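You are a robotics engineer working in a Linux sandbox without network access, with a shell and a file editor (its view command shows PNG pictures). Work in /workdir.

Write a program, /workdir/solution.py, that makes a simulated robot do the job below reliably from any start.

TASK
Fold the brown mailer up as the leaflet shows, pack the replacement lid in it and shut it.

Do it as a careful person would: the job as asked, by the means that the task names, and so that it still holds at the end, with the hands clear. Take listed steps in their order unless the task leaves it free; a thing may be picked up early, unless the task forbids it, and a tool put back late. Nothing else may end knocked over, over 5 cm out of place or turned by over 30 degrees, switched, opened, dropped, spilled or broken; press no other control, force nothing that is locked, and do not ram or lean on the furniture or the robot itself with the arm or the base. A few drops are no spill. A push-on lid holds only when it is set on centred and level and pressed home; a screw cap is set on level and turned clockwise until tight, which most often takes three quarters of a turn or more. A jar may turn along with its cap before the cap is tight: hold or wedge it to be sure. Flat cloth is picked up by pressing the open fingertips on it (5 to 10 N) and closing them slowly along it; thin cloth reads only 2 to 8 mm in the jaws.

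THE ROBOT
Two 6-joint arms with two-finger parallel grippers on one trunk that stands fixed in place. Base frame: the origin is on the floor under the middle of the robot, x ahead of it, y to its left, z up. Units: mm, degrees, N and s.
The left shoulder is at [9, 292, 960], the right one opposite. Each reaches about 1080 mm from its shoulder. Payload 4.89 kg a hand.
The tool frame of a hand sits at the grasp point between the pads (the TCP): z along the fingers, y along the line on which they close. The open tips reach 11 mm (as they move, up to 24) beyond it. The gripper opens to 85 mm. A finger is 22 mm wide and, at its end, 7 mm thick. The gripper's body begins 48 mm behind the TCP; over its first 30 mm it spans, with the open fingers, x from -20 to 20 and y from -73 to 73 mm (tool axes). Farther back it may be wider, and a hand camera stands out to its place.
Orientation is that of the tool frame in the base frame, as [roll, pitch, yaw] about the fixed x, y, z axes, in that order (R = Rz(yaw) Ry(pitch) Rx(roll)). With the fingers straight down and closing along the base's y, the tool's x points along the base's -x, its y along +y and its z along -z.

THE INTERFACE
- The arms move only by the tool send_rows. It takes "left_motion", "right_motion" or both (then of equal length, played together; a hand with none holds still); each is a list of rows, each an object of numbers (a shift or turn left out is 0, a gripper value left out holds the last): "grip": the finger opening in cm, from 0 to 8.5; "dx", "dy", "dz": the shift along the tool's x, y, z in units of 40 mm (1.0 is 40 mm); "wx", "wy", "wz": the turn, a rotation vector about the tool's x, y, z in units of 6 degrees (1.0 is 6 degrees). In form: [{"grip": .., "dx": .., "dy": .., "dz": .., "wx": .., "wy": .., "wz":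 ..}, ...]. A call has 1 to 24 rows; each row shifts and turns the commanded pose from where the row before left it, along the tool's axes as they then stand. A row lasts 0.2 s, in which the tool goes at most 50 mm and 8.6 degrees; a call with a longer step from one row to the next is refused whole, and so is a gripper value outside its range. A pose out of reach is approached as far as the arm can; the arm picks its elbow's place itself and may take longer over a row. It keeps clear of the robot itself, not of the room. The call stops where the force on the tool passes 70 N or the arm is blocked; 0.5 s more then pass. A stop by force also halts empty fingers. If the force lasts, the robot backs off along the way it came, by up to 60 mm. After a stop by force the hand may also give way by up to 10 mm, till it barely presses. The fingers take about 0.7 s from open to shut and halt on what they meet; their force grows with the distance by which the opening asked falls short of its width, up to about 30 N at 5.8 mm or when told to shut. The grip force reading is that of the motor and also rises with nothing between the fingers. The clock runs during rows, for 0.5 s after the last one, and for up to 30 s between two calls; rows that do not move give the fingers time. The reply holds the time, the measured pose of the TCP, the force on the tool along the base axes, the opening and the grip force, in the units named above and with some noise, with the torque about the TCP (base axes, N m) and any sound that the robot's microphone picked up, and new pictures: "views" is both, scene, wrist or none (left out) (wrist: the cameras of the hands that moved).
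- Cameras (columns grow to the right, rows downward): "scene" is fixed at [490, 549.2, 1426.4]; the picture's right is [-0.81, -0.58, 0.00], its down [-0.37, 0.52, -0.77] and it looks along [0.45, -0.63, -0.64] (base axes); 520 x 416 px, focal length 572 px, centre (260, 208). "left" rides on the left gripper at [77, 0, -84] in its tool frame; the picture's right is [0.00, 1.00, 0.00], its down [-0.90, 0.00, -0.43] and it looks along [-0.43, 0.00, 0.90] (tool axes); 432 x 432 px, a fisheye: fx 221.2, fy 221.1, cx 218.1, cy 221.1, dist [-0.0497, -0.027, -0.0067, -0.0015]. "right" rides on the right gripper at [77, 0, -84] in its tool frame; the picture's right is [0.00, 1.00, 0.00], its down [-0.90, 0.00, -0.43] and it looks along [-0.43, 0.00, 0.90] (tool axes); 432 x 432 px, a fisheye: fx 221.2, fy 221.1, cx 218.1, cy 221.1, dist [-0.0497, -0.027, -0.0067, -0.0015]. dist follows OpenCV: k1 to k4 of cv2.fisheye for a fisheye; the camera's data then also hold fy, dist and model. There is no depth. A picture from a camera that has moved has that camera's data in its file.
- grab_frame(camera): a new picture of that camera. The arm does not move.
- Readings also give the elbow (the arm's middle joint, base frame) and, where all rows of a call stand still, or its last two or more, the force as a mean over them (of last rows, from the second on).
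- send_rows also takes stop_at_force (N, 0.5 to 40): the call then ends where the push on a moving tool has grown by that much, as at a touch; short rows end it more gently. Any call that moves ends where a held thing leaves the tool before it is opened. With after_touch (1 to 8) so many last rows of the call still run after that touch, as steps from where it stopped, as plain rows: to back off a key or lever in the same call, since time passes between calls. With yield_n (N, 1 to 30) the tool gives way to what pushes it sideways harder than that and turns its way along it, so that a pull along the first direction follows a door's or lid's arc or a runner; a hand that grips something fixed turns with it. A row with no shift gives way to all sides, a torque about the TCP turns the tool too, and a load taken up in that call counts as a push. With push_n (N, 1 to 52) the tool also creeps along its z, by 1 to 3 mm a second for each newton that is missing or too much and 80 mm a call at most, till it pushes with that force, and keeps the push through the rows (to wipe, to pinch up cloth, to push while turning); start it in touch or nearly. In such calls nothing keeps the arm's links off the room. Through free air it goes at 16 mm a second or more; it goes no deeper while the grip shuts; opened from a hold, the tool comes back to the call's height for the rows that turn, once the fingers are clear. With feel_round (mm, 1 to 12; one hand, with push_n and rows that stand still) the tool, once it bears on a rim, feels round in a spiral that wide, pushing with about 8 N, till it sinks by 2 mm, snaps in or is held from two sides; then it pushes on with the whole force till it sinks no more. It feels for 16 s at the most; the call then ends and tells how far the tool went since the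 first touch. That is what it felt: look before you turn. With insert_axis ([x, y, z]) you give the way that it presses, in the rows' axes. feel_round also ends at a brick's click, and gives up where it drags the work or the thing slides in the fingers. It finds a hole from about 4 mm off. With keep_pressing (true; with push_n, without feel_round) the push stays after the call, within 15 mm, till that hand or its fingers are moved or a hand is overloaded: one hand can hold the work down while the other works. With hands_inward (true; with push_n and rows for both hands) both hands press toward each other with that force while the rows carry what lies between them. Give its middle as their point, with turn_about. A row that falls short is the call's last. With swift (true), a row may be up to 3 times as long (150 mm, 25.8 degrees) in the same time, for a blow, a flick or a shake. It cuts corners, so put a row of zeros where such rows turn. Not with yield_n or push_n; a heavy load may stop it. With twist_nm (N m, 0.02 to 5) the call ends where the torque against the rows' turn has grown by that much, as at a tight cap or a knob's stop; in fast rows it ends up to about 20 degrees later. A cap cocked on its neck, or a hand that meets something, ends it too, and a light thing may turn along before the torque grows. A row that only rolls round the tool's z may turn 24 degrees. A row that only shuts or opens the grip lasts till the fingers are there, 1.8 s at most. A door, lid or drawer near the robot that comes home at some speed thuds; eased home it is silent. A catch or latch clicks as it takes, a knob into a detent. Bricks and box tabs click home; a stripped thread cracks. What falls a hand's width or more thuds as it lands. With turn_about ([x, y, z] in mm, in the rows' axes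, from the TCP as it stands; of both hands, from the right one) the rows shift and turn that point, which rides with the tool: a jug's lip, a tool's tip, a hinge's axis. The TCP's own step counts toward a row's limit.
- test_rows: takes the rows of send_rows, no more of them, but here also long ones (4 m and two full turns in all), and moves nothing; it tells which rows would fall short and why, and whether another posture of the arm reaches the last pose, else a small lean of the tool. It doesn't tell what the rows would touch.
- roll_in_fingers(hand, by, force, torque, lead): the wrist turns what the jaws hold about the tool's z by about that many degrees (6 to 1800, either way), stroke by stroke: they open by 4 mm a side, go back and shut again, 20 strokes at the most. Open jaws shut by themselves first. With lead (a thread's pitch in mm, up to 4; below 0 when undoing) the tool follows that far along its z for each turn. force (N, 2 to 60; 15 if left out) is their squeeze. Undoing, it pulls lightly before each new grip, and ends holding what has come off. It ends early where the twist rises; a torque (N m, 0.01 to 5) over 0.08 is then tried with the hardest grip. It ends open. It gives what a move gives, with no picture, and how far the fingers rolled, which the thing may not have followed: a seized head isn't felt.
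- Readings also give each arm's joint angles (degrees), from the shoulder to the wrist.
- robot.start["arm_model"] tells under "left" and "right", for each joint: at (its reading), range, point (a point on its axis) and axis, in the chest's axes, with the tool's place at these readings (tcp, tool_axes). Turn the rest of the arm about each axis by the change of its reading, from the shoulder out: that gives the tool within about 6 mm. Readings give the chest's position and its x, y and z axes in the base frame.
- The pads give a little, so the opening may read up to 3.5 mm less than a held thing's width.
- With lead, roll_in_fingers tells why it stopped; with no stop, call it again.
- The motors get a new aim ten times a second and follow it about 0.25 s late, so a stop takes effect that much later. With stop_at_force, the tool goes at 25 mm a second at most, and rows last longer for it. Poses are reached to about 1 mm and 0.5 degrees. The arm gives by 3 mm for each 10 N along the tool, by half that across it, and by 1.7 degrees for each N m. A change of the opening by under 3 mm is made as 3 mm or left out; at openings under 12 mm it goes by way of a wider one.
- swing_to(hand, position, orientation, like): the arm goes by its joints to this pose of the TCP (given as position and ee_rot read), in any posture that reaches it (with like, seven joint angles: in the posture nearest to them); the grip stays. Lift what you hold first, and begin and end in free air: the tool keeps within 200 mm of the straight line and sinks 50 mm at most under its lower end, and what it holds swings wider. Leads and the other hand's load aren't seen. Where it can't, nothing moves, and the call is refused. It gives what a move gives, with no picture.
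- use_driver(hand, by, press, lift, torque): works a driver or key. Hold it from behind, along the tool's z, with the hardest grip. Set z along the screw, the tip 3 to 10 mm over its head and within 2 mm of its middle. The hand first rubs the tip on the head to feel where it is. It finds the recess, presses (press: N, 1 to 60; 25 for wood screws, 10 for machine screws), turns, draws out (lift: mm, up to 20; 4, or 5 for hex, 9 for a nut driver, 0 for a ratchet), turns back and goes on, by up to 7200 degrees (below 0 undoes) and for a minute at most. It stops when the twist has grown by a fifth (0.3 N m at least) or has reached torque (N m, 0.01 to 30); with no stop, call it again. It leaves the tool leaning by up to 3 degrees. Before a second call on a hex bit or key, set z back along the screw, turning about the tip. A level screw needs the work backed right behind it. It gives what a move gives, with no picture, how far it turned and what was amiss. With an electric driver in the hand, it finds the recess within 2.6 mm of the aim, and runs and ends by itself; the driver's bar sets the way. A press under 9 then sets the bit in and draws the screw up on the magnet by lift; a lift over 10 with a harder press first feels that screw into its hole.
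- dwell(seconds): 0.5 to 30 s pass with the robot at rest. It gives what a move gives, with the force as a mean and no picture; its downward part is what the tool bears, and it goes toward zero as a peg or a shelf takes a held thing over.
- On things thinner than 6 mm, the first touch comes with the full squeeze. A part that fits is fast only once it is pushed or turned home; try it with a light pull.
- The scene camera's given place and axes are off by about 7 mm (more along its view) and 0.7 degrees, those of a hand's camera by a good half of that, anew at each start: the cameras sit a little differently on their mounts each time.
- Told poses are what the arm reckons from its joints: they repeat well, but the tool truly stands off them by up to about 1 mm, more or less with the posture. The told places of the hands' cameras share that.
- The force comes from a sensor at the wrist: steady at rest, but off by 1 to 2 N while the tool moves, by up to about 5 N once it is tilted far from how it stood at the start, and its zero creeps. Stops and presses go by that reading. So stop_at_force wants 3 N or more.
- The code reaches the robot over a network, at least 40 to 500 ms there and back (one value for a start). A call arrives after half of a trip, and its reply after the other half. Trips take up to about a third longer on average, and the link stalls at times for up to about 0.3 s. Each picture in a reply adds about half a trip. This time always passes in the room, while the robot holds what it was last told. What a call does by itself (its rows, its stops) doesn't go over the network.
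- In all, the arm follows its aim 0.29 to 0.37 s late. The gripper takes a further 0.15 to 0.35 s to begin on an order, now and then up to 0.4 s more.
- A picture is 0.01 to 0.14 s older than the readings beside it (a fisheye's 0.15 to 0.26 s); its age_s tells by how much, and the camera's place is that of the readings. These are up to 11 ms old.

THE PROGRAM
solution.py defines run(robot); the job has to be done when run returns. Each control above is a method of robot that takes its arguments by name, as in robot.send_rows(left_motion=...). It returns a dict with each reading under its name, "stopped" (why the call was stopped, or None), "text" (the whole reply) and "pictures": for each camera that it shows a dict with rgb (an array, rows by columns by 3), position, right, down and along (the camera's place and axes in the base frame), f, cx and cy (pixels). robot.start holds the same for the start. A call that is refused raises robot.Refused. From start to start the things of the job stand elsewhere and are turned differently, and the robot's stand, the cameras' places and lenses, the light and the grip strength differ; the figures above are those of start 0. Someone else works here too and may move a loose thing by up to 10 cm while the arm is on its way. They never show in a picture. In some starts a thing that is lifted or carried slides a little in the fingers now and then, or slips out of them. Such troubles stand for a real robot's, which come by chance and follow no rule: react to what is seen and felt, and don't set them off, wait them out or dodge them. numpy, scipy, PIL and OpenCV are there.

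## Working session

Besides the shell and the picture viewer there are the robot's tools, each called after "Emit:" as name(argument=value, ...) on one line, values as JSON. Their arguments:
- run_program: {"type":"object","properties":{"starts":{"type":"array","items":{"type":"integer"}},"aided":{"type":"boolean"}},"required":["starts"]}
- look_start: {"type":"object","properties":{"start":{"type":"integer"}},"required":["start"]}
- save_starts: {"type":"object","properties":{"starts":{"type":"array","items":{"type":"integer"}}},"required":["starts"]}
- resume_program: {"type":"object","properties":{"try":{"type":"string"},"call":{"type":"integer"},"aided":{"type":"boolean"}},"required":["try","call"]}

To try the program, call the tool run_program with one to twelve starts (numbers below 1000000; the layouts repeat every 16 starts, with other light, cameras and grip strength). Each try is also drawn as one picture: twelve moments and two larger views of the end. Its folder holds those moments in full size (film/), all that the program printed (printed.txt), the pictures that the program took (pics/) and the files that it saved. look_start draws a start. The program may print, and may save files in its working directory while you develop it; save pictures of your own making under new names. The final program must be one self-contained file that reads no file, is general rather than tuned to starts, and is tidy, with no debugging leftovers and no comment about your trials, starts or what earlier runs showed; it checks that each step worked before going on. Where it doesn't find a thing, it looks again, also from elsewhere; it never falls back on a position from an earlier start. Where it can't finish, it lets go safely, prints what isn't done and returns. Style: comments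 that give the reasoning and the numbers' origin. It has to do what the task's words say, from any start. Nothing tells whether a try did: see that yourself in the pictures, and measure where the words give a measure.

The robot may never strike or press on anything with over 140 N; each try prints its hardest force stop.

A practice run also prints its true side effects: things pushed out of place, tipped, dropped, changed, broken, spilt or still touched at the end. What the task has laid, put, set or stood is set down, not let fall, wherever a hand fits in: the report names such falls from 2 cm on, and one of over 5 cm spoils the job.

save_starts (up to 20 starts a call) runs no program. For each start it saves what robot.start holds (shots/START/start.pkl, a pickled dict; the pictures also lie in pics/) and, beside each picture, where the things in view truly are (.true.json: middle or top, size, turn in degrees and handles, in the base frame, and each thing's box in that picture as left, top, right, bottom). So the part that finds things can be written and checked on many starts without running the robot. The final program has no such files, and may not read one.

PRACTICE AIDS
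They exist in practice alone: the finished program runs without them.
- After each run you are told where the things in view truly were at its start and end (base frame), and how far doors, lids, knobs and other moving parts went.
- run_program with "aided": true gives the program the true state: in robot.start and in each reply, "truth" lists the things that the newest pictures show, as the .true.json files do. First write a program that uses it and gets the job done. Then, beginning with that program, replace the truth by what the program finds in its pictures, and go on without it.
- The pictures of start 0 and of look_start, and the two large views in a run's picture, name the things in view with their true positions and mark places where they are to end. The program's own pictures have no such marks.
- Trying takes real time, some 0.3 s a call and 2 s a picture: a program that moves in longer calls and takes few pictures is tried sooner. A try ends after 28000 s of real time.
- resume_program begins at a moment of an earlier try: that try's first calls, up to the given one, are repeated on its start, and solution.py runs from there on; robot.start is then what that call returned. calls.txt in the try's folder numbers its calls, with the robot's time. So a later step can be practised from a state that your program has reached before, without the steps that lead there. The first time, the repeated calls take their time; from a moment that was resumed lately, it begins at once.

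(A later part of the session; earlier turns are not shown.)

Emit:
run_program(starts=[263,264,265,266,267,268,269,270,271], aided=true)

```text
start 263: the program ran to its end; ended at 1557 s after 836 calls; force stops 0; side effects: none; picture: runs/111_start263/film.png
truly, at the start (base frame, mm): brown mailer middle [534.0, 653.0, 741.0], turned -2.0 degrees; replacement lid middle [800.0, 258.0, 756.0], turned 1.0 degrees; brown mailer inside top [534.0, 657.0, 743.0], turned -2.0 degrees; brown mailer left back ear middle [422.0, 741.0, 741.0], turned to 0.0 degrees (shut 90.0, open 0.0); brown mailer left lid wing middle [437.0, 827.0, 741.0], turned to 0.0 degrees (shut 90.0, open 0.0); brown mailer left inner wall middle [347.0, 660.0, 741.0], turned to 0.0 degrees (shut 90.0, open 0.0); brown mailer left wall top middle [379.0, 659.0, 741.0], turned to 0.0 degrees (shut 90.0, open 0.0); brown mailer left outer wall middle [412.0, 657.0, 741.0], turned to -0.0 degrees (shut 90.0, open 0.0); brown mailer back wall middle [537.0, 738.0, 741.0], turned to -0.0 degrees (shut 90.0, open 0.0); brown mailer lid middle [540.0, 822.0, 741.0], turned to -0.0 degrees (shut 90.0, open 0.0); brown mailer left front ear middle [416.0, 573.0, 741.0], turned to -0.0 degrees (shut 90.0, open 0.0); brown mailer tuck flap middle [544.0, 902.0, 741.0], turned to -0.0 degrees (shut 90.0, open 0.0); brown mailer front wall middle [531.0, 568.0, 741.0], turned to 0.0 degrees (shut 90.0, open 0.0); brown mailer right lid wing middle [644.0, 819.0, 741.0], turned to 0.0 degrees (shut 90.0, open 0.0)
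truly, at the end (base frame, mm): brown mailer middle [643.0, 411.0, 741.0], turned -45.0 degrees; replacement lid middle [937.0, 399.0, 756.0], turned -1.0 degrees; brown mailer inside top [646.0, 413.0, 743.0], turned -45.0 degrees; brown mailer left lid wing middle [613.0, 493.0, 856.0], turned to 97.2 degrees (shut 90.0, open 0.0); brown mailer tuck flap middle [671.0, 438.0, 925.0], turned to 54.2 degrees (shut 90.0, open 0.0); brown mailer left wall top middle [579.0, 474.0, 799.0], turned to 93.1 degrees (shut 90.0, open 0.0); brown mailer lid middle [684.0, 451.0, 854.0], turned to -2.9 degrees (shut 90.0, open 0.0); brown mailer left outer wall middle [577.0, 477.0, 771.0], turned to 89.5 degrees (shut 90.0, open 0.0); brown mailer left inner wall middle [582.0, 472.0, 771.0], turned to 86.2 degrees (shut 90.0, open 0.0); brown mailer back wall middle [683.0, 450.0, 771.0], turned to 90.8 degrees (shut 90.0, open 0.0); brown mailer right lid wing middle [725.0, 380.0, 856.0], turned to 96.5 degrees (shut 90.0, open 0.0); brown mailer front wall middle [603.0, 371.0, 770.0], turned to 89.7 degrees (shut 90.0, open 0.0); brown mailer right wall top middle [707.0, 347.0, 799.0], turned to 90.9 degrees (shut 90.0, open 0.0)
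truly, parts that move: brown mailer left back ear turns from 90 (shut) to 0 (open) degrees: 0 at the start, -55.7 to 150.2 on the way, 89.5 at the end; brown mailer left lid wing turns from 90 (shut) to 0 (open) degrees: 0 at the start, 0 to 163.2 on the way, 97.2 at the end; brown mailer left inner wall turns from 90 (shut) to 0 (open) degrees: 0 at the start, 0 to 109.6 on the way, 86.2 at the end; brown mailer left wall top turns from 90 (shut) to 0 (open) degrees: 0 at the start, 0 to 99.2 on the way, 93.1 at the end; brown mailer left outer wall turns from 90 (shut) to 0 (open) degrees: -0 at the start, -0 to 90.4 on the way, 89.5 at the end; brown mailer back wall turns from 90 (shut) to 0 (open) degrees: -0 at the start, -0 to 154 on the way, 90.8 at the end; brown mailer lid turns from 90 (shut) to 0 (open) degrees: -0 at the start, -63 to 10.4 on the way, -2.9 at the end; brown mailer left front ear turns from 90 (shut) to 0 (open) degrees: -0 at the start, -27.9 to 150.9 on the way, 89.5 at the end
While packing the replacement lid: the left hand cannot reach its place.
Packing the replacement lid has not worked yet.
While packing the replacement lid: the left hand cannot reach its place.
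Packing the replacement lid has not worked yet.
While packing the replacement lid: the left hand cannot reach its place.
Packing the replacement lid has not worked yet.
While packing the replacement lid: the left hand cannot reach its place.
Packing the replacement lid has not worked yet.

start 264: the program ran to its end; ended at 1708 s after 867 calls; force stops 0; side effects: none; picture: runs/111_start264/film.png
truly, at the start (base frame, mm): brown mailer middle [469.0, 646.0, 741.0], turned -37.0 degrees; replacement lid middle [594.0, 353.0, 756.0], turned 47.0 degrees; brown mailer inside top [471.0, 649.0, 743.0], turned -37.0 degrees; brown mailer right front ear middle [510.0, 510.0, 741.0], turned to -0.0 degrees (shut 90.0, open 0.0); brown mailer right outer wall middle [567.0, 572.0, 741.0], turned to -0.0 degrees (shut 90.0, open 0.0); brown mailer front wall middle [417.0, 578.0, 741.0], turned to 0.0 degrees (shut 90.0, open 0.0); brown mailer right wall top middle [592.0, 553.0, 741.0], turned to 0.0 degrees (shut 90.0, open 0.0); brown mailer right inner wall middle [618.0, 534.0, 741.0], turned to 0.0 degrees (shut 90.0, open 0.0); brown mailer right back ear middle [611.0, 644.0, 741.0], turned to 0.0 degrees (shut 90.0, open 0.0); brown mailer back wall middle [520.0, 714.0, 741.0], turned to -0.0 degrees (shut 90.0, open 0.0); brown mailer left front ear middle [326.0, 648.0, 741.0], turned to -0.0 degrees (shut 90.0, open 0.0); brown mailer left outer wall middle [371.0, 720.0, 741.0], turned to -0.0 degrees (shut 90.0, open 0.0); brown mailer right lid wing middle [654.0, 720.0, 741.0], turned to 0.0 degrees (shut 90.0, open 0.0); brown mailer lid middle [571.0, 781.0, 741.0], turned to -0.0 degrees (shut 90.0, open 0.0); brown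 mailer left back ear middle [428.0, 782.0, 741.0], turned to 0.0 degrees (shut 90.0, open 0.0); brown mailer left wall top middle [345.0, 739.0, 741.0], turned to 0.0 degrees (shut 90.0, open 0.0)
truly, at the end (base frame, mm): brown mailer left wall top middle [545.0, 442.0, 799.0], turned to 93.1 degrees (shut 90.0, open 0.0); brown mailer left outer wall middle [542.0, 444.0, 771.0], turned to 89.5 degrees (shut 90.0, open 0.0); brown mailer left inner wall middle [547.0, 439.0, 771.0], turned to 86.2 degrees (shut 90.0, open 0.0); brown mailer lid middle [609.0, 379.0, 797.0], turned to 91.5 degrees (shut 90.0, open 0.0); brown mailer back wall middle [648.0, 419.0, 771.0], turned to 90.9 degrees (shut 90.0, open 0.0); leaflet middle [790.0, 833.0, 873.0], turned -63.0 degrees; brown mailer front wall middle [569.0, 338.0, 770.0], turned to 89.5 degrees (shut 90.0, open 0.0); brown mailer right wall top middle [673.0, 316.0, 800.0], turned to 90.4 degrees (shut 90.0, open 0.0); brown mailer right inner wall middle [671.0, 318.0, 771.0], turned to 88.9 degrees (shut 90.0, open 0.0); brown mailer right outer wall middle [676.0, 313.0, 771.0], turned to 89.5 degrees (shut 90.0, open 0.0)
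truly, parts that move: brown mailer right front ear turns from 90 (shut) to 0 (open) degrees: -0 at the start, -28.2 to 149.1 on the way, 89.5 at the end; brown mailer right outer wall turns from 90 (shut) to 0 (open) degrees: -0 at the start, -0 to 90.4 on the way, 89.5 at the end; brown mailer front wall turns from 90 (shut) to 0 (open) degrees: 0 at the start, -0.7 to 147 on the way, 89.5 at the end; brown mailer right wall top turns from 90 (shut) to 0 (open) degrees: 0 at the start, 0 to 99.5 on the way, 90.4 at the end; brown mailer right inner wall turns from 90 (shut) to 0 (open) degrees: 0 at the start, 0 to 109.7 on the way, 88.9 at the end; brown mailer right back ear turns from 90 (shut) to 0 (open) degrees: 0 at the start, -46 to 153.5 on the way, 89.5 at the end; brown mailer back wall turns from 90 (shut) to 0 (open) degrees: -0 at the start, -0 to 151.3 on the way, 90.9 at the end; brown mailer left front ear turns from 90 (shut) to 0 (open) degrees: -0 at the start, -28.2 to 145.4 on the way, 89.5 at the end

start 265: the program ran to its end; ended at 2239 s after 1088 calls; force stops 0; side effects: none; picture: runs/111_start265/film.png
truly, at the start (base frame, mm): brown mailer middle [456.0, 560.0, 741.0], turned -55.0 degrees; replacement lid middle [681.0, 389.0, 756.0], turned -156.0 degrees; brown mailer inside top [459.0, 562.0, 743.0], turned -55.0 degrees; brown mailer front wall middle [386.0, 512.0, 741.0], turned to 0.0 degrees (shut 90.0, open 0.0); brown mailer right front ear middle [452.0, 418.0, 741.0], turned to -0.0 degrees (shut 90.0, open 0.0); brown mailer left front ear middle [321.0, 606.0, 741.0], turned to -0.0 degrees (shut 90.0, open 0.0); brown mailer right outer wall middle [526.0, 460.0, 741.0], turned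 to -0.0 degrees (shut 90.0, open 0.0); brown mailer left outer wall middle [386.0, 661.0, 741.0], turned to -0.0 degrees (shut 90.0, open 0.0); brown mailer right wall top middle [544.0, 433.0, 741.0], turned to 0.0 degrees (shut 90.0, open 0.0); brown mailer back wall middle [526.0, 609.0, 741.0], turned to -0.0 degrees (shut 90.0, open 0.0); brown mailer left wall top middle [367.0, 687.0, 741.0], turned to 0.0 degrees (shut 90.0, open 0.0); brown mailer right inner wall middle [562.0, 407.0, 741.0], turned to 0.0 degrees (shut 90.0, open 0.0); brown mailer right back ear middle [590.0, 514.0, 741.0], turned to 0.0 degrees (shut 90.0, open 0.0); brown mailer left inner wall middle [349.0, 713.0, 741.0], turned to 0.0 degrees (shut 90.0, open 0.0); brown mailer left back ear middle [459.0, 703.0, 741.0], turned to 0.0 degrees (shut 90.0, open 0.0); brown mailer lid middle [595.0, 657.0, 741.0], turned to -0.0 degrees (shut 90.0, open 0.0)
truly, at the end (base frame, mm): brown mailer middle [534.0, 304.0, 741.0], turned -42.0 degrees; replacement lid middle [914.0, 378.0, 756.0], turned -156.0 degrees; brown mailer inside top [537.0, 307.0, 743.0], turned -42.0 degrees; brown mailer left lid wing middle [509.0, 431.0, 853.0], turned to -0.0 degrees (shut 90.0, open 0.0); brown mailer tuck flap middle [599.0, 377.0, 930.0], turned to 2.1 degrees (shut 90.0, open 0.0); brown mailer lid middle [586.0, 362.0, 852.0], turned to -9.1 degrees (shut 90.0, open 0.0); brown mailer left back ear middle [482.0, 406.0, 771.0], turned to 46.1 degrees (shut 90.0, open 0.0); brown mailer left inner wall middle [396.0, 427.0, 758.0], turned to -0.1 degrees (shut 90.0, open 0.0); brown mailer left wall top middle [420.0, 406.0, 752.0], turned to -0.1 degrees (shut 90.0, open 0.0); brown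 mailer left outer wall middle [443.0, 385.0, 747.0], turned to 10.2 degrees (shut 90.0, open 0.0); brown mailer back wall middle [574.0, 349.0, 771.0], turned to 83.8 degrees (shut 90.0, open 0.0); brown mailer left front ear middle [439.0, 342.0, 771.0], turned to 73.8 degrees (shut 90.0, open 0.0); brown mailer front wall middle [495.0, 260.0, 770.0], turned to 85.2 degrees (shut 90.0, open 0.0); brown mailer right lid wing middle [663.0, 293.0, 853.0], turned to -0.1 degrees (shut 90.0, open 0.0); brown mailer right front ear middle [579.0, 219.0, 771.0], turned to 89.0 degrees (shut 90.0, open 0.0); brown mailer right inner wall middle [613.0, 234.0, 804.0], turned to 72.6 degrees (shut 90.0, open 0.0)
truly, parts that move: brown mailer front wall turns from 90 (shut) to 0 (open) degrees: 0 at the start, 0 to 145.4 on the way, 85.2 at the end; brown mailer right front ear turns from 90 (shut) to 0 (open) degrees: -0 at the start, -25.2 to 152.3 on the way, 89 at the end; brown mailer left front ear turns from 90 (shut) to 0 (open) degrees: -0 at the start, -25.2 to 151.8 on the way, 73.8 at the end; brown mailer right outer wall turns from 90 (shut) to 0 (open) degrees: -0 at the start, -0 to 91.2 on the way, 50.1 at the end; brown mailer left outer wall turns from 90 (shut) to 0 (open) degrees: -0 at the start, -0 to 80.5 on the way, 10.2 at the end; brown mailer right wall top turns from 90 (shut) to 0 (open) degrees: 0 at the start, 0 to 63.6 on the way, 35.1 at the end; brown mailer back wall turns from 90 (shut) to 0 (open) degrees: -0 at the start, -0 to 152.9 on the way, 83.8 at the end; brown mailer left wall top turns from 90 (shut) to 0 (open) degrees: 0 at the start, -0.1 to 0 on the way, -0.1 at the end
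While rolling a side wall in: the tabs of a side wall did not click home.
Rolling a side wall in has not worked yet.
While rolling a side wall in: the tabs of a side wall did not click home.
Rolling a side wall in has not worked yet.
While rolling a side wall in: the tabs of a side wall did not click home.
Rolling a side wall in has not worked yet.
While rolling a side wall in: the tabs of a side wall did not click home.
Rolling a side wall in has not worked yet.

start 266: the program ran to its end; ended at 1677 s after 806 calls; force stops 0; side effects: none; picture: runs/111_start266/film.png
truly, at the start (base frame, mm): brown mailer middle [732.0, -92.0, 741.0], turned -67.0 degrees; replacement lid middle [686.0, -339.0, 756.0], turned 31.0 degrees; brown mailer inside top [735.0, -91.0, 743.0], turned -67.0 degrees; brown mailer right front ear middle [699.0, -231.0, 741.0], turned to -0.0 degrees (shut 90.0, open 0.0); brown mailer left inner wall middle [659.0, 80.0, 741.0], turned to 0.0 degrees (shut 90.0, open 0.0); brown mailer right inner wall middle [804.0, -265.0, 741.0], turned to 0.0 degrees (shut 90.0, open 0.0); brown mailer left wall top middle [672.0, 50.0, 741.0], turned to 0.0 degrees (shut 90.0, open 0.0); brown mailer right wall top middle [792.0, -235.0, 741.0], turned to 0.0 degrees (shut 90.0, open 0.0); brown mailer right outer wall middle [779.0, -205.0, 741.0], turned to -0.0 degrees (shut 90.0, open 0.0); brown mailer left outer wall middle [684.0, 20.0, 741.0], turned to -0.0 degrees (shut 90.0, open 0.0); brown mailer front wall middle [653.0, -125.0, 741.0], turned to 0.0 degrees (shut 90.0, open 0.0); brown mailer left front ear middle [610.0, -19.0, 741.0], turned to -0.0 degrees (shut 90.0, open 0.0); brown mailer left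 back ear middle [765.0, 46.0, 741.0], turned to 0.0 degrees (shut 90.0, open 0.0); brown mailer right back ear middle [854.0, -166.0, 741.0], turned to 0.0 degrees (shut 90.0, open 0.0); brown mailer left lid wing middle [849.0, 69.0, 741.0], turned to 0.0 degrees (shut 90.0, open 0.0)
truly, at the end (base frame, mm): brown mailer left wall top middle [694.0, 338.0, 799.0], turned to 93.3 degrees (shut 90.0, open 0.0); brown mailer left outer wall middle [694.0, 341.0, 771.0], turned to 89.5 degrees (shut 90.0, open 0.0); brown mailer left inner wall middle [694.0, 334.0, 771.0], turned to 85.9 degrees (shut 90.0, open 0.0); brown mailer lid middle [698.0, 248.0, 797.0], turned to 91.5 degrees (shut 90.0, open 0.0); brown mailer front wall middle [641.0, 245.0, 770.0], turned to 89.4 degrees (shut 90.0, open 0.0)
truly, parts that move: brown mailer right front ear turns from 90 (shut) to 0 (open) degrees: -0 at the start, -28.1 to 151.1 on the way, 89.5 at the end; brown mailer left inner wall turns from 90 (shut) to 0 (open) degrees: 0 at the start, 0 to 107.9 on the way, 85.9 at the end; brown mailer right inner wall turns from 90 (shut) to 0 (open) degrees: 0 at the start, 0 to 109.7 on the way, 89.5 at the end; brown mailer left wall top turns from 90 (shut) to 0 (open) degrees: 0 at the start, 0 to 99.5 on the way, 93.3 at the end; brown mailer right wall top turns from 90 (shut) to 0 (open) degrees: 0 at the start, -0.2 to 99.6 on the way, 89.8 at the end; brown mailer right outer wall turns from 90 (shut) to 0 (open) degrees: -0 at the start, -0 to 90.4 on the way, 89.5 at the end; brown mailer left outer wall turns from 90 (shut) to 0 (open) degrees: -0 at the start, -0 to 90.4 on the way, 89.5 at the end; brown mailer front wall turns from 90 (shut) to 0 (open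) degrees: 0 at the start, 0 to 147 on the way, 89.4 at the end

start 267: the program ran to its end; ended at 1877 s after 873 calls; force stops 0; side effects: none; picture: runs/111_start267/film.png
truly, at the start (base frame, mm): brown mailer middle [751.0, -46.0, 741.0], turned -63.0 degrees; replacement lid middle [854.0, -381.0, 756.0], turned 141.0 degrees; brown mailer inside top [754.0, -45.0, 743.0], turned -63.0 degrees; brown mailer left front ear middle [624.0, 18.0, 741.0], turned to -0.0 degrees (shut 90.0, open 0.0); brown mailer left inner wall middle [666.0, 120.0, 741.0], turned to 0.0 degrees (shut 90.0, open 0.0); brown mailer left wall top middle [681.0, 92.0, 741.0], turned to 0.0 degrees (shut 90.0, open 0.0); brown mailer left outer wall middle [695.0, 63.0, 741.0], turned to -0.0 degrees (shut 90.0, open 0.0); brown mailer front wall middle [675.0, -85.0, 741.0], turned to 0.0 degrees (shut 90.0, open 0.0); brown mailer left back ear middle [774.0, 94.0, 741.0], turned to 0.0 degrees (shut 90.0, open 0.0); brown mailer right front ear middle [728.0, -187.0, 741.0], turned to -0.0 degrees (shut 90.0, open 0.0); brown mailer back wall middle [827.0, -8.0, 741.0], turned to -0.0 degrees (shut 90.0, open 0.0); brown mailer left lid wing middle [856.0, 123.0, 741.0], turned to 0.0 degrees (shut 90.0, open 0.0)
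truly, at the end (base frame, mm): brown mailer left wall top middle [694.0, 353.0, 799.0], turned to 93.3 degrees (shut 90.0, open 0.0); brown mailer left outer wall middle [694.0, 356.0, 771.0], turned to 89.5 degrees (shut 90.0, open 0.0); brown mailer left inner wall middle [695.0, 349.0, 771.0], turned to 86.0 degrees (shut 90.0, open 0.0); brown mailer left lid wing middle [696.0, 343.0, 776.0], turned to 94.9 degrees (shut 90.0, open 0.0); brown mailer lid middle [699.0, 263.0, 797.0], turned to 91.5 degrees (shut 90.0, open 0.0); brown mailer front wall middle [642.0, 260.0, 770.0], turned to 89.5 degrees (shut 90.0, open 0.0)
truly, parts that move: brown mailer left front ear turns from 90 (shut) to 0 (open) degrees: -0 at the start, -34.1 to 146.3 on the way, 89.5 at the end; brown mailer left inner wall turns from 90 (shut) to 0 (open) degrees: 0 at the start, 0 to 110 on the way, 86 at the end; brown mailer left wall top turns from 90 (shut) to 0 (open) degrees: 0 at the start, 0 to 99.6 on the way, 93.3 at the end; brown mailer left outer wall turns from 90 (shut) to 0 (open) degrees: -0 at the start, -0 to 90.4 on the way, 89.5 at the end; brown mailer front wall turns from 90 (shut) to 0 (open) degrees: 0 at the start, 0 to 148.4 on the way, 89.5 at the end; brown mailer left back ear turns from 90 (shut) to 0 (open) degrees: 0 at the start, -42.7 to 151.4 on the way, 89.5 at the end; brown mailer right front ear turns from 90 (shut) to 0 (open) degrees: -0 at the start, -34.1 to 152.2 on the way, 89.5 at the end; brown mailer back wall turns from 90 (shut) to 0 (open) degrees: -0 at the start, -0 to 150.4 on the way, 90.9 at the end

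start 268: the program ran to its end; ended at 1627 s after 783 calls; force stops 0; side effects: none; picture: runs/111_start268/film.png
truly, at the start (base frame, mm): brown mailer middle [721.0, 31.0, 741.0], turned -110.0 degrees; replacement lid middle [779.0, -241.0, 756.0], turned 162.0 degrees; brown mailer inside top [725.0, 30.0, 743.0], turned -110.0 degrees; brown mailer left front ear middle [681.0, 168.0, 741.0], turned to -0.0 degrees (shut 90.0, open 0.0); brown mailer front wall middle [641.0, 60.0, 741.0], turned to 0.0 degrees (shut 90.0, open 0.0); brown mailer left outer wall middle [763.0, 146.0, 741.0], turned to -0.0 degrees (shut 90.0, open 0.0); brown mailer left wall top middle [774.0, 177.0, 741.0], turned to 0.0 degrees (shut 90.0, open 0.0); brown mailer left inner wall middle [785.0, 207.0, 741.0], turned to 0.0 degrees (shut 90.0, open 0.0); brown mailer right front ear middle [603.0, -48.0, 741.0], turned to -0.0 degrees (shut 90.0, open 0.0); brown mailer left back ear middle [839.0, 111.0, 741.0], turned to 0.0 degrees (shut 90.0, open 0.0); brown mailer right inner wall middle [657.0, -144.0, 741.0], turned to 0.0 degrees (shut 90.0, open 0.0); brown mailer back wall middle [801.0, 2.0, 741.0], turned to -0.0 degrees (shut 90.0, open 0.0); brown mailer right outer wall middle [679.0, -84.0, 741.0], turned to -0.0 degrees (shut 90.0, open 0.0); brown mailer right wall top middle [668.0, -114.0, 741.0], turned to 0.0 degrees (shut 90.0, open 0.0); brown mailer right back ear middle [761.0, -105.0, 741.0], turned to 0.0 degrees (shut 90.0, open 0.0)
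truly, at the end (base frame, mm): brown mailer left wall top middle [696.0, 338.0, 799.0], turned to 93.5 degrees (shut 90.0, open 0.0); brown mailer left outer wall middle [696.0, 341.0, 771.0], turned to 89.5 degrees (shut 90.0, open 0.0); brown mailer left inner wall middle [696.0, 334.0, 771.0], turned to 85.8 degrees (shut 90.0, open 0.0); brown mailer left lid wing middle [697.0, 327.0, 776.0], turned to 96.1 degrees (shut 90.0, open 0.0); brown mailer lid middle [699.0, 248.0, 797.0], turned to 91.5 degrees (shut 90.0, open 0.0); brown mailer front wall middle [642.0, 246.0, 770.0], turned to 89.5 degrees (shut 90.0, open 0.0)
truly, parts that move: brown mailer left front ear turns from 90 (shut) to 0 (open) degrees: -0 at the start, -47.7 to 147.9 on the way, 89.5 at the end; brown mailer front wall turns from 90 (shut) to 0 (open) degrees: 0 at the start, 0 to 151.7 on the way, 89.5 at the end; brown mailer left outer wall turns from 90 (shut) to 0 (open) degrees: -0 at the start, -0 to 90.4 on the way, 89.5 at the end; brown mailer left wall top turns from 90 (shut) to 0 (open) degrees: 0 at the start, 0 to 99.3 on the way, 93.5 at the end; brown mailer left inner wall turns from 90 (shut) to 0 (open) degrees: 0 at the start, 0 to 99 on the way, 85.8 at the end; brown mailer right front ear turns from 90 (shut) to 0 (open) degrees: -0 at the start, -47.7 to 150.4 on the way, 89.5 at the end; brown mailer left back ear turns from 90 (shut) to 0 (open) degrees: 0 at the start, -45.2 to 155.2 on the way, 89.5 at the end; brown mailer right inner wall turns from 90 (shut) to 0 (open) degrees: 0 at the start, 0 to 98.8 on the way, 87.6 at the end

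start 269: the program ran to its end; ended at 1530 s after 747 calls; force stops 0; side effects: none; picture: runs/111_start269/film.png
truly, at the start (base frame, mm): brown mailer middle [536.0, 573.0, 741.0], turned -68.0 degrees; replacement lid middle [761.0, 360.0, 756.0], turned -129.0 degrees; brown mailer inside top [540.0, 574.0, 743.0], turned -68.0 degrees; brown mailer front wall middle [457.0, 541.0, 741.0], turned to 0.0 degrees (shut 90.0, open 0.0); brown mailer left front ear middle [415.0, 648.0, 741.0], turned to -0.0 degrees (shut 90.0, open 0.0); brown mailer left outer wall middle [490.0, 686.0, 741.0], turned to -0.0 degrees (shut 90.0, open 0.0); brown mailer right front ear middle [501.0, 435.0, 741.0], turned to -0.0 degrees (shut 90.0, open 0.0); brown mailer left wall top middle [478.0, 716.0, 741.0], turned to 0.0 degrees (shut 90.0, open 0.0); brown mailer left inner wall middle [466.0, 746.0, 741.0], turned to 0.0 degrees (shut 90.0, open 0.0); brown mailer right outer wall middle [582.0, 459.0, 741.0], turned to -0.0 degrees (shut 90.0, open 0.0); brown mailer back wall middle [616.0, 605.0, 741.0], turned to -0.0 degrees (shut 90.0, open 0.0); brown mailer left back ear middle [571.0, 711.0, 741.0], turned to 0.0 degrees (shut 90.0, open 0.0); brown mailer right wall top middle [594.0, 429.0, 741.0], turned to 0.0 degrees (shut 90.0, open 0.0); brown mailer right inner wall middle [606.0, 400.0, 741.0], turned to 0.0 degrees (shut 90.0, open 0.0); brown mailer right back ear middle [657.0, 498.0, 741.0], turned to 0.0 degrees (shut 90.0, open 0.0)
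truly, at the end (base frame, mm): brown mailer left wall top middle [542.0, 442.0, 799.0], turned to 92.5 degrees (shut 90.0, open 0.0); brown mailer left outer wall middle [540.0, 444.0, 771.0], turned to 89.5 degrees (shut 90.0, open 0.0); brown mailer left inner wall middle [545.0, 439.0, 771.0], turned to 86.8 degrees (shut 90.0, open 0.0); brown mailer lid middle [607.0, 380.0, 797.0], turned to 91.5 degrees (shut 90.0, open 0.0); brown mailer back wall middle [646.0, 419.0, 771.0], turned to 90.9 degrees (shut 90.0, open 0.0); brown mailer front wall middle [567.0, 338.0, 770.0], turned to 89.5 degrees (shut 90.0, open 0.0); brown mailer right wall top middle [672.0, 316.0, 800.0], turned to 89.2 degrees (shut 90.0, open 0.0); brown mailer right inner wall middle [669.0, 319.0, 771.0], turned to 90.1 degrees (shut 90.0, open 0.0); brown mailer right outer wall middle [674.0, 314.0, 771.0], turned to 89.5 degrees (shut 90.0, open 0.0)
truly, parts that move: brown mailer front wall turns from 90 (shut) to 0 (open) degrees: 0 at the start, 0 to 150.3 on the way, 89.5 at the end; brown mailer left front ear turns from 90 (shut) to 0 (open) degrees: -0 at the start, -42.5 to 150.3 on the way, 89.5 at the end; brown mailer left outer wall turns from 90 (shut) to 0 (open) degrees: -0 at the start, -0 to 90.4 on the way, 89.5 at the end; brown mailer right front ear turns from 90 (shut) to 0 (open) degrees: -0 at the start, -42.5 to 147.1 on the way, 89.5 at the end; brown mailer left wall top turns from 90 (shut) to 0 (open) degrees: 0 at the start, 0 to 99.5 on the way, 92.5 at the end; brown mailer left inner wall turns from 90 (shut) to 0 (open) degrees: 0 at the start, 0 to 109.9 on the way, 86.8 at the end; brown mailer right outer wall turns from 90 (shut) to 0 (open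) degrees: -0 at the start, -0 to 90.4 on the way, 89.5 at the end; brown mailer back wall turns from 90 (shut) to 0 (open) degrees: -0 at the start, -0 to 152.1 on the way, 90.9 at the end

start 270: the program ran to its end; ended at 1587 s after 824 calls; force stops 0; side effects: none; picture: runs/111_start270/film.png
truly, at the start (base frame, mm): brown mailer middle [506.0, 572.0, 741.0], turned -87.0 degrees; replacement lid middle [593.0, 388.0, 756.0], turned -73.0 degrees; brown mailer inside top [510.0, 572.0, 743.0], turned -87.0 degrees; brown mailer right front ear middle [428.0, 453.0, 741.0], turned to -0.0 degrees (shut 90.0, open 0.0); brown mailer front wall middle [421.0, 567.0, 741.0], turned to 0.0 degrees (shut 90.0, open 0.0); brown mailer right outer wall middle [513.0, 450.0, 741.0], turned to -0.0 degrees (shut 90.0, open 0.0); brown mailer right wall top middle [515.0, 418.0, 741.0], turned to 0.0 degrees (shut 90.0, open 0.0); brown mailer right inner wall middle [516.0, 386.0, 741.0], turned to 0.0 degrees (shut 90.0, open 0.0); brown mailer right back ear middle [596.0, 462.0, 741.0], turned to 0.0 degrees (shut 90.0, open 0.0); brown mailer back wall middle [592.0, 577.0, 741.0], turned to -0.0 degrees (shut 90.0, open 0.0); brown mailer left front ear middle [416.0, 682.0, 741.0], turned to -0.0 degrees (shut 90.0, open 0.0); brown mailer left outer wall middle [499.0, 694.0, 741.0], turned to -0.0 degrees (shut 90.0, open 0.0); brown mailer left wall top middle [498.0, 727.0, 741.0], turned to 0.0 degrees (shut 90.0, open 0.0); brown mailer right lid wing middle [682.0, 478.0, 741.0], turned to 0.0 degrees (shut 90.0, open 0.0); brown mailer left back ear middle [584.0, 691.0, 741.0], turned to 0.0 degrees (shut 90.0, open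 0.0); brown mailer lid middle [675.0, 581.0, 741.0], turned to -0.0 degrees (shut 90.0, open 0.0)
truly, at the end (base frame, mm): brown mailer left wall top middle [539.0, 437.0, 799.0], turned to 91.2 degrees (shut 90.0, open 0.0); brown mailer left outer wall middle [537.0, 439.0, 771.0], turned to 89.5 degrees (shut 90.0, open 0.0); brown mailer left inner wall middle [542.0, 434.0, 771.0], turned to 88.1 degrees (shut 90.0, open 0.0); brown mailer lid middle [607.0, 377.0, 797.0], turned to 91.5 degrees (shut 90.0, open 0.0); brown mailer back wall middle [644.0, 419.0, 771.0], turned to 90.9 degrees (shut 90.0, open 0.0); brown mailer front wall middle [569.0, 335.0, 770.0], turned to 89.5 degrees (shut 90.0, open 0.0); brown mailer right wall top middle [674.0, 317.0, 800.0], turned to 85.5 degrees (shut 90.0, open 0.0); brown mailer right inner wall middle [671.0, 319.0, 772.0], turned to 93.7 degrees (shut 90.0, open 0.0); brown mailer right outer wall middle [677.0, 315.0, 771.0], turned to 89.5 degrees (shut 90.0, open 0.0)
truly, parts that move: brown mailer right front ear turns from 90 (shut) to 0 (open) degrees: -0 at the start, -36.9 to 151.8 on the way, 89.5 at the end; brown mailer front wall turns from 90 (shut) to 0 (open) degrees: 0 at the start, -0.1 to 149 on the way, 89.5 at the end; brown mailer right outer wall turns from 90 (shut) to 0 (open) degrees: -0 at the start, -0 to 90.4 on the way, 89.5 at the end; brown mailer right wall top turns from 90 (shut) to 0 (open) degrees: 0 at the start, 0 to 99 on the way, 85.5 at the end; brown mailer right inner wall turns from 90 (shut) to 0 (open) degrees: 0 at the start, 0 to 109.1 on the way, 93.7 at the end; brown mailer right back ear turns from 90 (shut) to 0 (open) degrees: 0 at the start, -50.5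 to 152.7 on the way, 89.5 at the end; brown mailer back wall turns from 90 (shut) to 0 (open) degrees: -0 at the start, -0 to 152.4 on the way, 90.9 at the end; brown mailer left front ear turns from 90 (shut) to 0 (open) degrees: -0 at the start, -36.9 to 149.7 on the way, 89.5 at the end

start 271: the program ran to its end; ended at 1821 s after 806 calls; force stops 0; side effects: none; picture: runs/111_start271/film.png
truly, at the start (base frame, mm): brown mailer middle [756.0, -9.0, 741.0], turned -133.0 degrees; replacement lid middle [749.0, -206.0, 756.0], turned 152.0 degrees; brown mailer inside top [759.0, -12.0, 743.0], turned -133.0 degrees; brown mailer right inner wall middle [629.0, -146.0, 741.0], turned to 0.0 degrees (shut 90.0, open 0.0); brown mailer left front ear middle [773.0, 132.0, 741.0], turned to -0.0 degrees (shut 90.0, open 0.0); brown mailer right lid wing middle [811.0, -201.0, 741.0], turned to 0.0 degrees (shut 90.0, open 0.0); brown mailer right back ear middle [740.0, -151.0, 741.0], turned to 0.0 degrees (shut 90.0, open 0.0); brown mailer right wall top middle [651.0, -123.0, 741.0], turned to 0.0 degrees (shut 90.0, open 0.0); brown mailer front wall middle [694.0, 49.0, 741.0], turned to 0.0 degrees (shut 90.0, open 0.0); brown mailer right outer wall middle [673.0, -99.0, 741.0], turned to -0.0 degrees (shut 90.0, open 0.0); brown mailer left outer wall middle [839.0, 81.0, 741.0], turned to -0.0 degrees (shut 90.0, open 0.0); brown mailer left wall top middle [861.0, 104.0, 741.0], turned to 0.0 degrees (shut 90.0, open 0.0); brown mailer left inner wall middle [883.0, 128.0, 741.0], turned to 0.0 degrees (shut 90.0, open 0.0); brown mailer right front ear middle [616.0, -36.0, 741.0], turned to -0.0 degrees (shut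 90.0, open 0.0); brown mailer lid middle [880.0, -125.0, 741.0], turned to -0.0 degrees (shut 90.0, open 0.0); brown mailer back wall middle [819.0, -68.0, 741.0], turned to -0.0 degrees (shut 90.0, open 0.0)
truly, at the end (base frame, mm): brown mailer left wall top middle [697.0, 341.0, 799.0], turned to 93.1 degrees (shut 90.0, open 0.0); brown mailer left outer wall middle [697.0, 344.0, 771.0], turned to 89.5 degrees (shut 90.0, open 0.0); brown mailer left inner wall middle [697.0, 337.0, 771.0], turned to 86.2 degrees (shut 90.0, open 0.0); brown mailer front wall middle [640.0, 251.0, 770.0], turned to 89.5 degrees (shut 90.0, open 0.0); brown mailer lid middle [697.0, 251.0, 797.0], turned to 91.5 degrees (shut 90.0, open 0.0)
truly, parts that move: brown mailer right inner wall turns from 90 (shut) to 0 (open) degrees: 0 at the start, 0 to 108.6 on the way, 89 at the end; brown mailer left front ear turns from 90 (shut) to 0 (open) degrees: -0 at the start, -38.6 to 149.9 on the way, 89.5 at the end; brown mailer right lid wing turns from 90 (shut) to 0 (open) degrees: 0 at the start, 0 to 161.7 on the way, 96.5 at the end; brown mailer right back ear turns from 90 (shut) to 0 (open) degrees: 0 at the start, -49.6 to 154 on the way, 89.5 at the end; brown mailer right wall top turns from 90 (shut) to 0 (open) degrees: 0 at the start, 0 to 99 on the way, 90.3 at the end; brown mailer front wall turns from 90 (shut) to 0 (open) degrees: 0 at the start, 0 to 149.4 on the way, 89.5 at the end; brown mailer right outer wall turns from 90 (shut) to 0 (open) degrees: -0 at the start, -0 to 90.4 on the way, 89.5 at the end; brown mailer left outer wall turns from 90 (shut) to 0 (open) degrees: -0 at the start, -0 to 90.4 on the way, 89.5 at the end
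```

```bash
cd /workdir; ./oddities 9; for d in runs/111_*; do echo $d $(grep gain $d/log.txt | awk '{print $3}' | sort -n | tail -2) $(grep -c 'not in place' $d/log.txt) $(grep -c 'meas False' $d/log.txt) $(grep -c 'push from' $d/log.txt); done
```

```text
== 111_start263 While packing the replacement lid: the left hand cannot reach its place.
Packing the replacement lid has not worked yet.
While packing the replacement lid: the left hand cannot reach its place.
#724 trouble the left hand cannot reach its place: off [-1.1  2.5] 0.5 | Li=86 Lo=90 Lt=93 Lw=97 Ro=90 Rt=91 Rw=96 back=91 flap=54 front=90 lid=-3 | l F[ 1  0 -1] w84.8 r F[0 0 1] w40.5
#737 FAILED 11 packing the re | m 0.91 | err [ 1.  -2.6 -0.5] | bench [ 6.7 70.2 -0. ] | 
#755 trouble the left hand cannot reach its place: off [-1.   2.6] 0.5 | Li=86 Lo=90 Lt=93 Lw=97 Ro=90 Rt=91 Rw=96 back=91 flap=54 front=90 lid=-3 | l F[ 1 -1 -1] w85.3 r F[-1  0  1] w40.5
#767 FAILED 11 packing the re | m 0.90 | err [ 1.  -2.3 -0.4] | bench [ 6.7 70.5  0. ] | 
#787 trouble the left hand cannot reach its place: off [-1.   2.3] 0.4 | Li=86 Lo=90 Lt=93 Lw=97 Ro=90 Rt=91 Rw=96 back=91 flap=54 front=90 lid=-3 | l F[1 0 0] w85.3 r F[-1  0  0] w40.5
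#804 FAILED 11 packing the re | m 0.90 | err [ 1.2 -2.8 -0.4] | bench [ 6.9 70.  -0. ] | 
#821 trouble the left hand cannot reach its place: off [-1.2  2.8] 0.5 | Li=86 Lo=90 Lt=93 Lw=97 Ro=90 Rt=91 Rw=96 back=91 flap=54 front=90 lid=-3 | l F[1 0 0] w85.3 r F[0 0 1] w40.5
#833 FAILED 11 packing the re | m 0.90 | err [ 1.  -2.3 -0.5] | bench [ 6.7 70.5 -0.1] | 
TROUBLE it failed four times
#836 trouble: off [-1.   2.4] 0.6 | Li=86 Lo=90 Lt=93 Lw=97 Rt=91 Rw=96 back=91 flap=54 front=90 lid=-3 | l F[1 0 0] w0.0 r F[0 0 0] w40.5
== 111_start264 
   packed [-2.  -5.7] 61
#867 DONE 13 tucking the fl | m 0.86 0.88 0.78 0.73 | err [-1.9  0.5 -0.2] | bench [-5.8 72.8  0.5] | lid=89(92) flap=79(88)
== 111_start265 While rolling a side wall in: the tabs of a side wall did not click home.
Rolling a side wall in has not worked yet.
While rolling a side wall in: the tabs of a side wall did not click home.
#400 trouble lost 0.64: off [0.9 2.5] -0.8 | Lbe=60 Lfe=90 Lo=40 Rbe=92 Rfe=77 back=65 flap=3 front=84 lid=-10 | l F[0 1 0] w0.0 r F[-1  0  1] w0.0
#409 trouble lost 0.65: off [1.5 1.9] -0.4 | Lbe=60 Lfe=90 Lo=40 Rbe=92 Rfe=77 back=65 flap=3 front=84 lid=-10 | l F[0 1 0] w0.0 r F[-1  0  0] w0.0
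#459 trouble lost 0.70: off [1.7 1.8] 1.0 | Lbe=60 Lfe=86 Lo=40 Rbe=92 Rfe=88 back=65 flap=3 front=86 lid=-10 | l F[0 1 0] w0.0 r F[-1  0  0] w0.0
#468 trouble lost 0.63: off [1.8 1.9] -0.3 | Lbe=60 Lfe=86 Lo=40 Rbe=92 Rfe=88 back=65 flap=3 front=86 lid=-10 | l F[0 1 0] w0.0 r F[-1  0  1] w0.0
#621 trouble the tabs of a side wall did not click home: off [4.4 0.9] -0.5 | Lbe=52 Lfe=72 Lo=17 Rbe=92 Rfe=90 Ri=73 Ro=52 back=80 front=85 lid=-9 | l F[-1 -1 -1] w46.4 r F[ 3 -2 34] w0.0
#641 FAILED 6 rolling a side | m 0.70 0.91 0.91 0.74 | err [-1.3 -1.2  0.4] | bench [  0.7 -21.5   0.2] | Ro=49(51) Rt=42(?) Ri=42(72) front=84(84) back=78(77)
#758 trouble the tabs of a side wall did not click home: off [1.6 1. ] 0.1 | Lbe=48 Lfe=73 Lo=8 Rbe=89 Rfe=89 Ri=73 Ro=50 back=86 front=86 lid=-9 | l F[ 0 -1  0] w46.1 r F[ 6 -2 33] w0.0
#774 FAILED 6 rolling a side | m 0.71 0.89 0.92 0.75 | err [-0.8 -1.5  0.3] | bench [  1.8 -37.1   1.6] | Ro=49(50) Rt=42(?) Ri=42(72) front=86(86) back=84(84)
#777 trouble strayed 2 -37 2: off [0.8 1.5] -0.3 | Lbe=48 Lfe=73 Lo=11 Rfe=89 Ri=72 back=84 flap=2 front=86 lid=-9 | l F[0 0 0] w0.0 r F[-1  0  1] w0.0
#922 trouble the tabs of a side wall did not click home: off [2.7 1.3] 0.3 | Lbe=47 Lfe=74 Lo=9 Rbe=89 Rfe=89 Ri=73 Ro=51 back=86 front=86 lid=-9 | l F[ 0 -1 -1] w46.1 r F[ 5 -1 33] w0.0
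#942 FAILED 6 rolling a side | m 0.71 0.89 0.92 0.75 | err [-0.9 -1.4  0.3] | bench [  0.3 -17.6   2. ] | Ro=49(50) Rt=44(35) Ri=45(73) front=85(86) back=84(84)
#1067 trouble the tabs of a side wall did not click home: off [2.5 1.4] 0.1 | Lbe=46 Lfe=74 Lo=9 Rbe=89 Rfe=89 Ri=73 Ro=51 back=85 front=85 lid=-9 | l F[-1 -1 -1] w46.4 r F[ 5 -2 33] w0.0
#1085 FAILED 6 rolling a side | m 0.70 0.91 0.92 0.75 | err [-1.1 -1.1  0.4] | bench [  2.1 -31.6   3.3] | Ro=49(50) Rt=42(?) Ri=42(73) front=85(85) back=84(84)
TROUBLE it failed four times
#1088 trouble: off [1.1 1. ] -0.4 | Lbe=46 Lfe=74 Lo=10 Rfe=89 Ri=73 back=84 flap=2 front=85 lid=-9 | l F[ 0 -1  0] w0.0 r F[-1  0  2] w0.0
== 111_start266 
   packed [-0.4 -1.1] -152
#806 DONE 13 tucking the fl | m 0.85 0.80 0.78 0.68 | err [-3.   0.6  0.6] | bench [-0.6 71.8  2.5] | lid=89(92) flap=81(88)
== 111_start267 
   MOVED replacement lid [712.0, 70.0, 772.0] [674.0, 78.0, 756.0]
   MOVED replacement lid [674.0, 78.0, 756.0] [673.0, -19.0, 756.0]
   packed [-4.1 -3.3] 44
#873 DONE 13 tucking the fl | m 0.86 0.86 0.78 0.72 | err [-1.3  1.3  0.3] | bench [-14.4  72.7   2.5] | lid=89(92) flap=87(88)
== 111_start268 
   packed [-3.6  3.6] -50
#783 DONE 13 tucking the fl | m 0.82 0.83 0.77 0.72 | err [-0.   1.8  0.3] | bench [-1.2 72.2  1.7] | lid=89(92) flap=81(88)
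== 111_start269 
   packed [ 5.1 -0.2] -116
#747 DONE 13 tucking the fl | m 0.87 0.87 0.78 0.72 | err [ 2.3  0.9 -0.1] | bench [ 0.8 72.4  0.8] | lid=89(92) flap=85(88)
== 111_start270 
   packed [-1.7 -1.1] -61
#824 DONE 13 tucking the fl | m 0.89 0.90 0.80 0.63 | err [-2.  -1.7  0.3] | bench [-0.8 68.5  3.3] | lid=89(92) flap=83(88)
== 111_start271 
   packed [0.8 0. ] -58
#806 DONE 13 tucking the fl | m 0.83 0.78 0.76 0.68 | err [ 2.3 -0.5 -0.1] | bench [-5.2 69.9 -0.3] | lid=90(92) flap=84(88)
runs/111_start263 0.00 0.00 0 0 6
runs/111_start264 0.01 0.04 0 0 8
runs/111_start265 0.00 0.01 0 0 5
runs/111_start266 0.00 0.01 0 0 7
runs/111_start267 0.00 0.01 1 0 5
runs/111_start268 0.00 0.03 0 0 5
runs/111_start269 0.00 0.02 0 0 4
runs/111_start270 0.00 0.00 0 0 5
runs/111_start271 0.00 0.00 0 0 6
```

```bash
cd /workdir && grep -v gain runs/111_start265/log.txt | head -32 | cut -c1-230; echo; grep -v gain runs/111_start263/log.txt | sed -n '1,12p;28,42p' | cut -c1-250
```

```text
#13 survey 0.86 [-1.9 -1.3  3.5  0.1 -0.  -0. ]
#16 flat 0.99
#16 survey end 380
   item [ 2.4 -0.9 -4. ] at [ 41.9 122.9]
#29 item way -38 room 278
#35 item gripped 58.4
#37 item carried True
#46 flat 0.98
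   item [ 1.9  0.7 -4. ] at [216.8 279. ]
#58 push from [-235.1   92.7  -10.2]
#65 flat 0.99
#65 push from [-146.7   66.2  -10.4]
#74 flat 0.95
#74 push from [ 3.2 20.  -9.2]
#83 flat 0.91
#83 push from [ 4.9 -4.4 -5.2]
#91 flat 0.91
#91 push from [-2.2 -4.4 -0.3]
   item [ 1.   0.5 -4. ] at [218.6 281.5]
#124 survey far 0.90 [ 1.  -2.1  0. ] [ 1.4 -2.4 -0.5 -0.1  0.1  0.2]
#128 READY bench [553.5 327.9 740. ] -44.68279267621943
#210 DONE 0 raising the ba | m 0.91 0.57 0.55 0.54 | err [-1.3 -2.2  0.3] | bench [-2.6 -4.9  0.1] | back=88(89) lid=-8(-10) flap=2(3) Lbe=-30(-28) Rbe=-30(-28)
#252 DONE 1 raising the fr | m 0.86 0.86 0.73 0.72 | err [-1.1 -2.   0.2] | bench [-2.3 -4.4  0.4] | front=87(87) Lfe=-11(-11) Rfe=-11(-11)
#298 DONE 2 folding the fi | m 0.91 0.91 0.88 0.84 | err [-1.3 -2.3  0.3] | bench [-2.8 -4.5  0.4] | Rfe=88(91) Rbe=88(92) front=79(79) back=78(78)
   TEXT left hand out of reach, approached as far as the arm can: row 2 (row 2: the arm would meet the robot's body; short by 3.0 mm and 3.0 degrees)
   TEXT left hand out of reach, approached as far as the arm can: row 2 (row 2: the arm would meet the robot's body; short by 5.0 mm and 1.0 degrees)
#365 DONE 3 folding the ot | m 0.93 0.93 0.90 0.87 | err [-1.4 -2.4  0.2] | bench [-2.5 -6.  -1.2] | Lfe=85(90) Lbe=93(41) front=85(84) back=89(90)
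#400 trouble lost 0.64: off [0.9 2.5] -0.8 | Lbe=60 Lfe=90 Lo=40 Rbe=92 Rfe=77 back=65 flap=3 front=84 lid=-10 | l F[0 1 0] w0.0 r F[-1  0  1] w0.0
#409 trouble lost 0.65: off [1.5 1.9] -0.4 | Lbe=60 Lfe=90 Lo=40 Rbe=92 Rfe=77 back=65 flap=3 front=84 lid=-10 | l F[0 1 0] w0.0 r F[-1  0  0] w0.0
#419 DONE 4 raising a side | m 0.67 0.65 0.65 0.65 | err [-1.3 -1.9  0.2] | bench [-2.9 -5.2 -1.7] | Lo=41(40)
#459 trouble lost 0.70: off [1.7 1.8] 1.0 | Lbe=60 Lfe=86 Lo=40 Rbe=92 Rfe=88 back=65 flap=3 front=86 lid=-10 | l F[0 1 0] w0.0 r F[-1  0  0] w0.0
#468 trouble lost 0.63: off [1.8 1.9] -0.3 | Lbe=60 Lfe=86 Lo=40 Rbe=92 Rfe=88 back=65 flap=3 front=86 lid=-10 | l F[0 1 0] w0.0 r F[-1  0  1] w0.0

#12 survey 0.85 [-1.4  2.7  0.2 -0.2 -0.  -0. ]
#15 flat 0.95
#15 survey end 370
   item [-1.  -2.6 -1. ] at [226.6  85.8]
#25 item way -100 room 89
#32 item gripped 58.9
#34 item carried True
#44 flat 0.94
   item [ 4.3 -3.4  1. ] at [226.  285.3]
#58 push from [-247.2  166.1   42.8]
#66 flat 0.89
#66 push from [-149.    81.1   43.5]
#398 DONE 4 raising a side | m 0.95 0.95 0.95 0.95 | err [ 1.4 -2.9 -0.5] | bench [ 4.9 -4.8  0.1] | Lo=45(45)
#442 DONE 5 raising a side | m 0.94 0.94 0.94 0.94 | err [ 1.3 -2.8 -0.5] | bench [ 5.4 -4.5  0.6] | Ro=48(47)
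   TEXT heard: click, click
#510 DONE 6 rolling a side | m 0.91 0.91 0.72 0.74 | err [ 1.4 -3.  -0.5] | bench [ 6.7 -4.1  1.1] | Ro=90(90) Rt=95(94) Ri=85(86) front=88(87) back=90(90)
   TEXT heard: click, click
#569 DONE 7 rolling a side | m 0.89 0.88 0.78 0.71 | err [ 1.3 -4.3 -0.4] | bench [ 7.4 -5.   0.4] | Lo=89(90) Lt=95(93) Li=85(86) front=91(89) back=88(90)
#613 DONE 8 folding a wing | m 0.88 0.83 0.84 0.79 | err [ 1.3 -3.  -0.4] | bench [ 7.1 -3.6  0.3] | Rw=97(97)
#654 DONE 9 folding a wing | m 0.89 0.84 0.81 0.78 | err [ 1.2 -3.1 -0.3] | bench [ 7.1 -3.9  0.4] | Lw=101(97)
#704 DONE 10 folding the tu | m 0.90 0.90 0.83 0.73 | err [ 1.1 -2.5 -0.5] | bench [ 6.8 70.4 -0.1] | lid=-2(-3) flap=52(54)
   item [ 3.  -4.6  1. ] at [230.7 278. ]
#717 item way 90 room 5
   TEXT left hand out of reach, approached as far as the arm can: row 11 (row 11: joint 3 at its end (1 is at the shoulder); short by 3.0 mm and 4.0 degrees)
   TEXT left hand out of reach, approached as far as the arm can: row 8 (row 8: joint 3 at its end (1 is at the shoulder); short by 12.0 mm and 4.0 degrees)
   TEXT left hand out of reach, approached as far as the arm can: row 3 (row 3: joint 3 at its end (1 is at the shoulder); short by 12.0 mm and 4.0 degrees)
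   TEXT left hand out of reach, approached as far as the arm can: row 2 (row 2: joint 3 at its end (1 is at the shoulder); short by 12.0 mm and 4.0 degrees)
```

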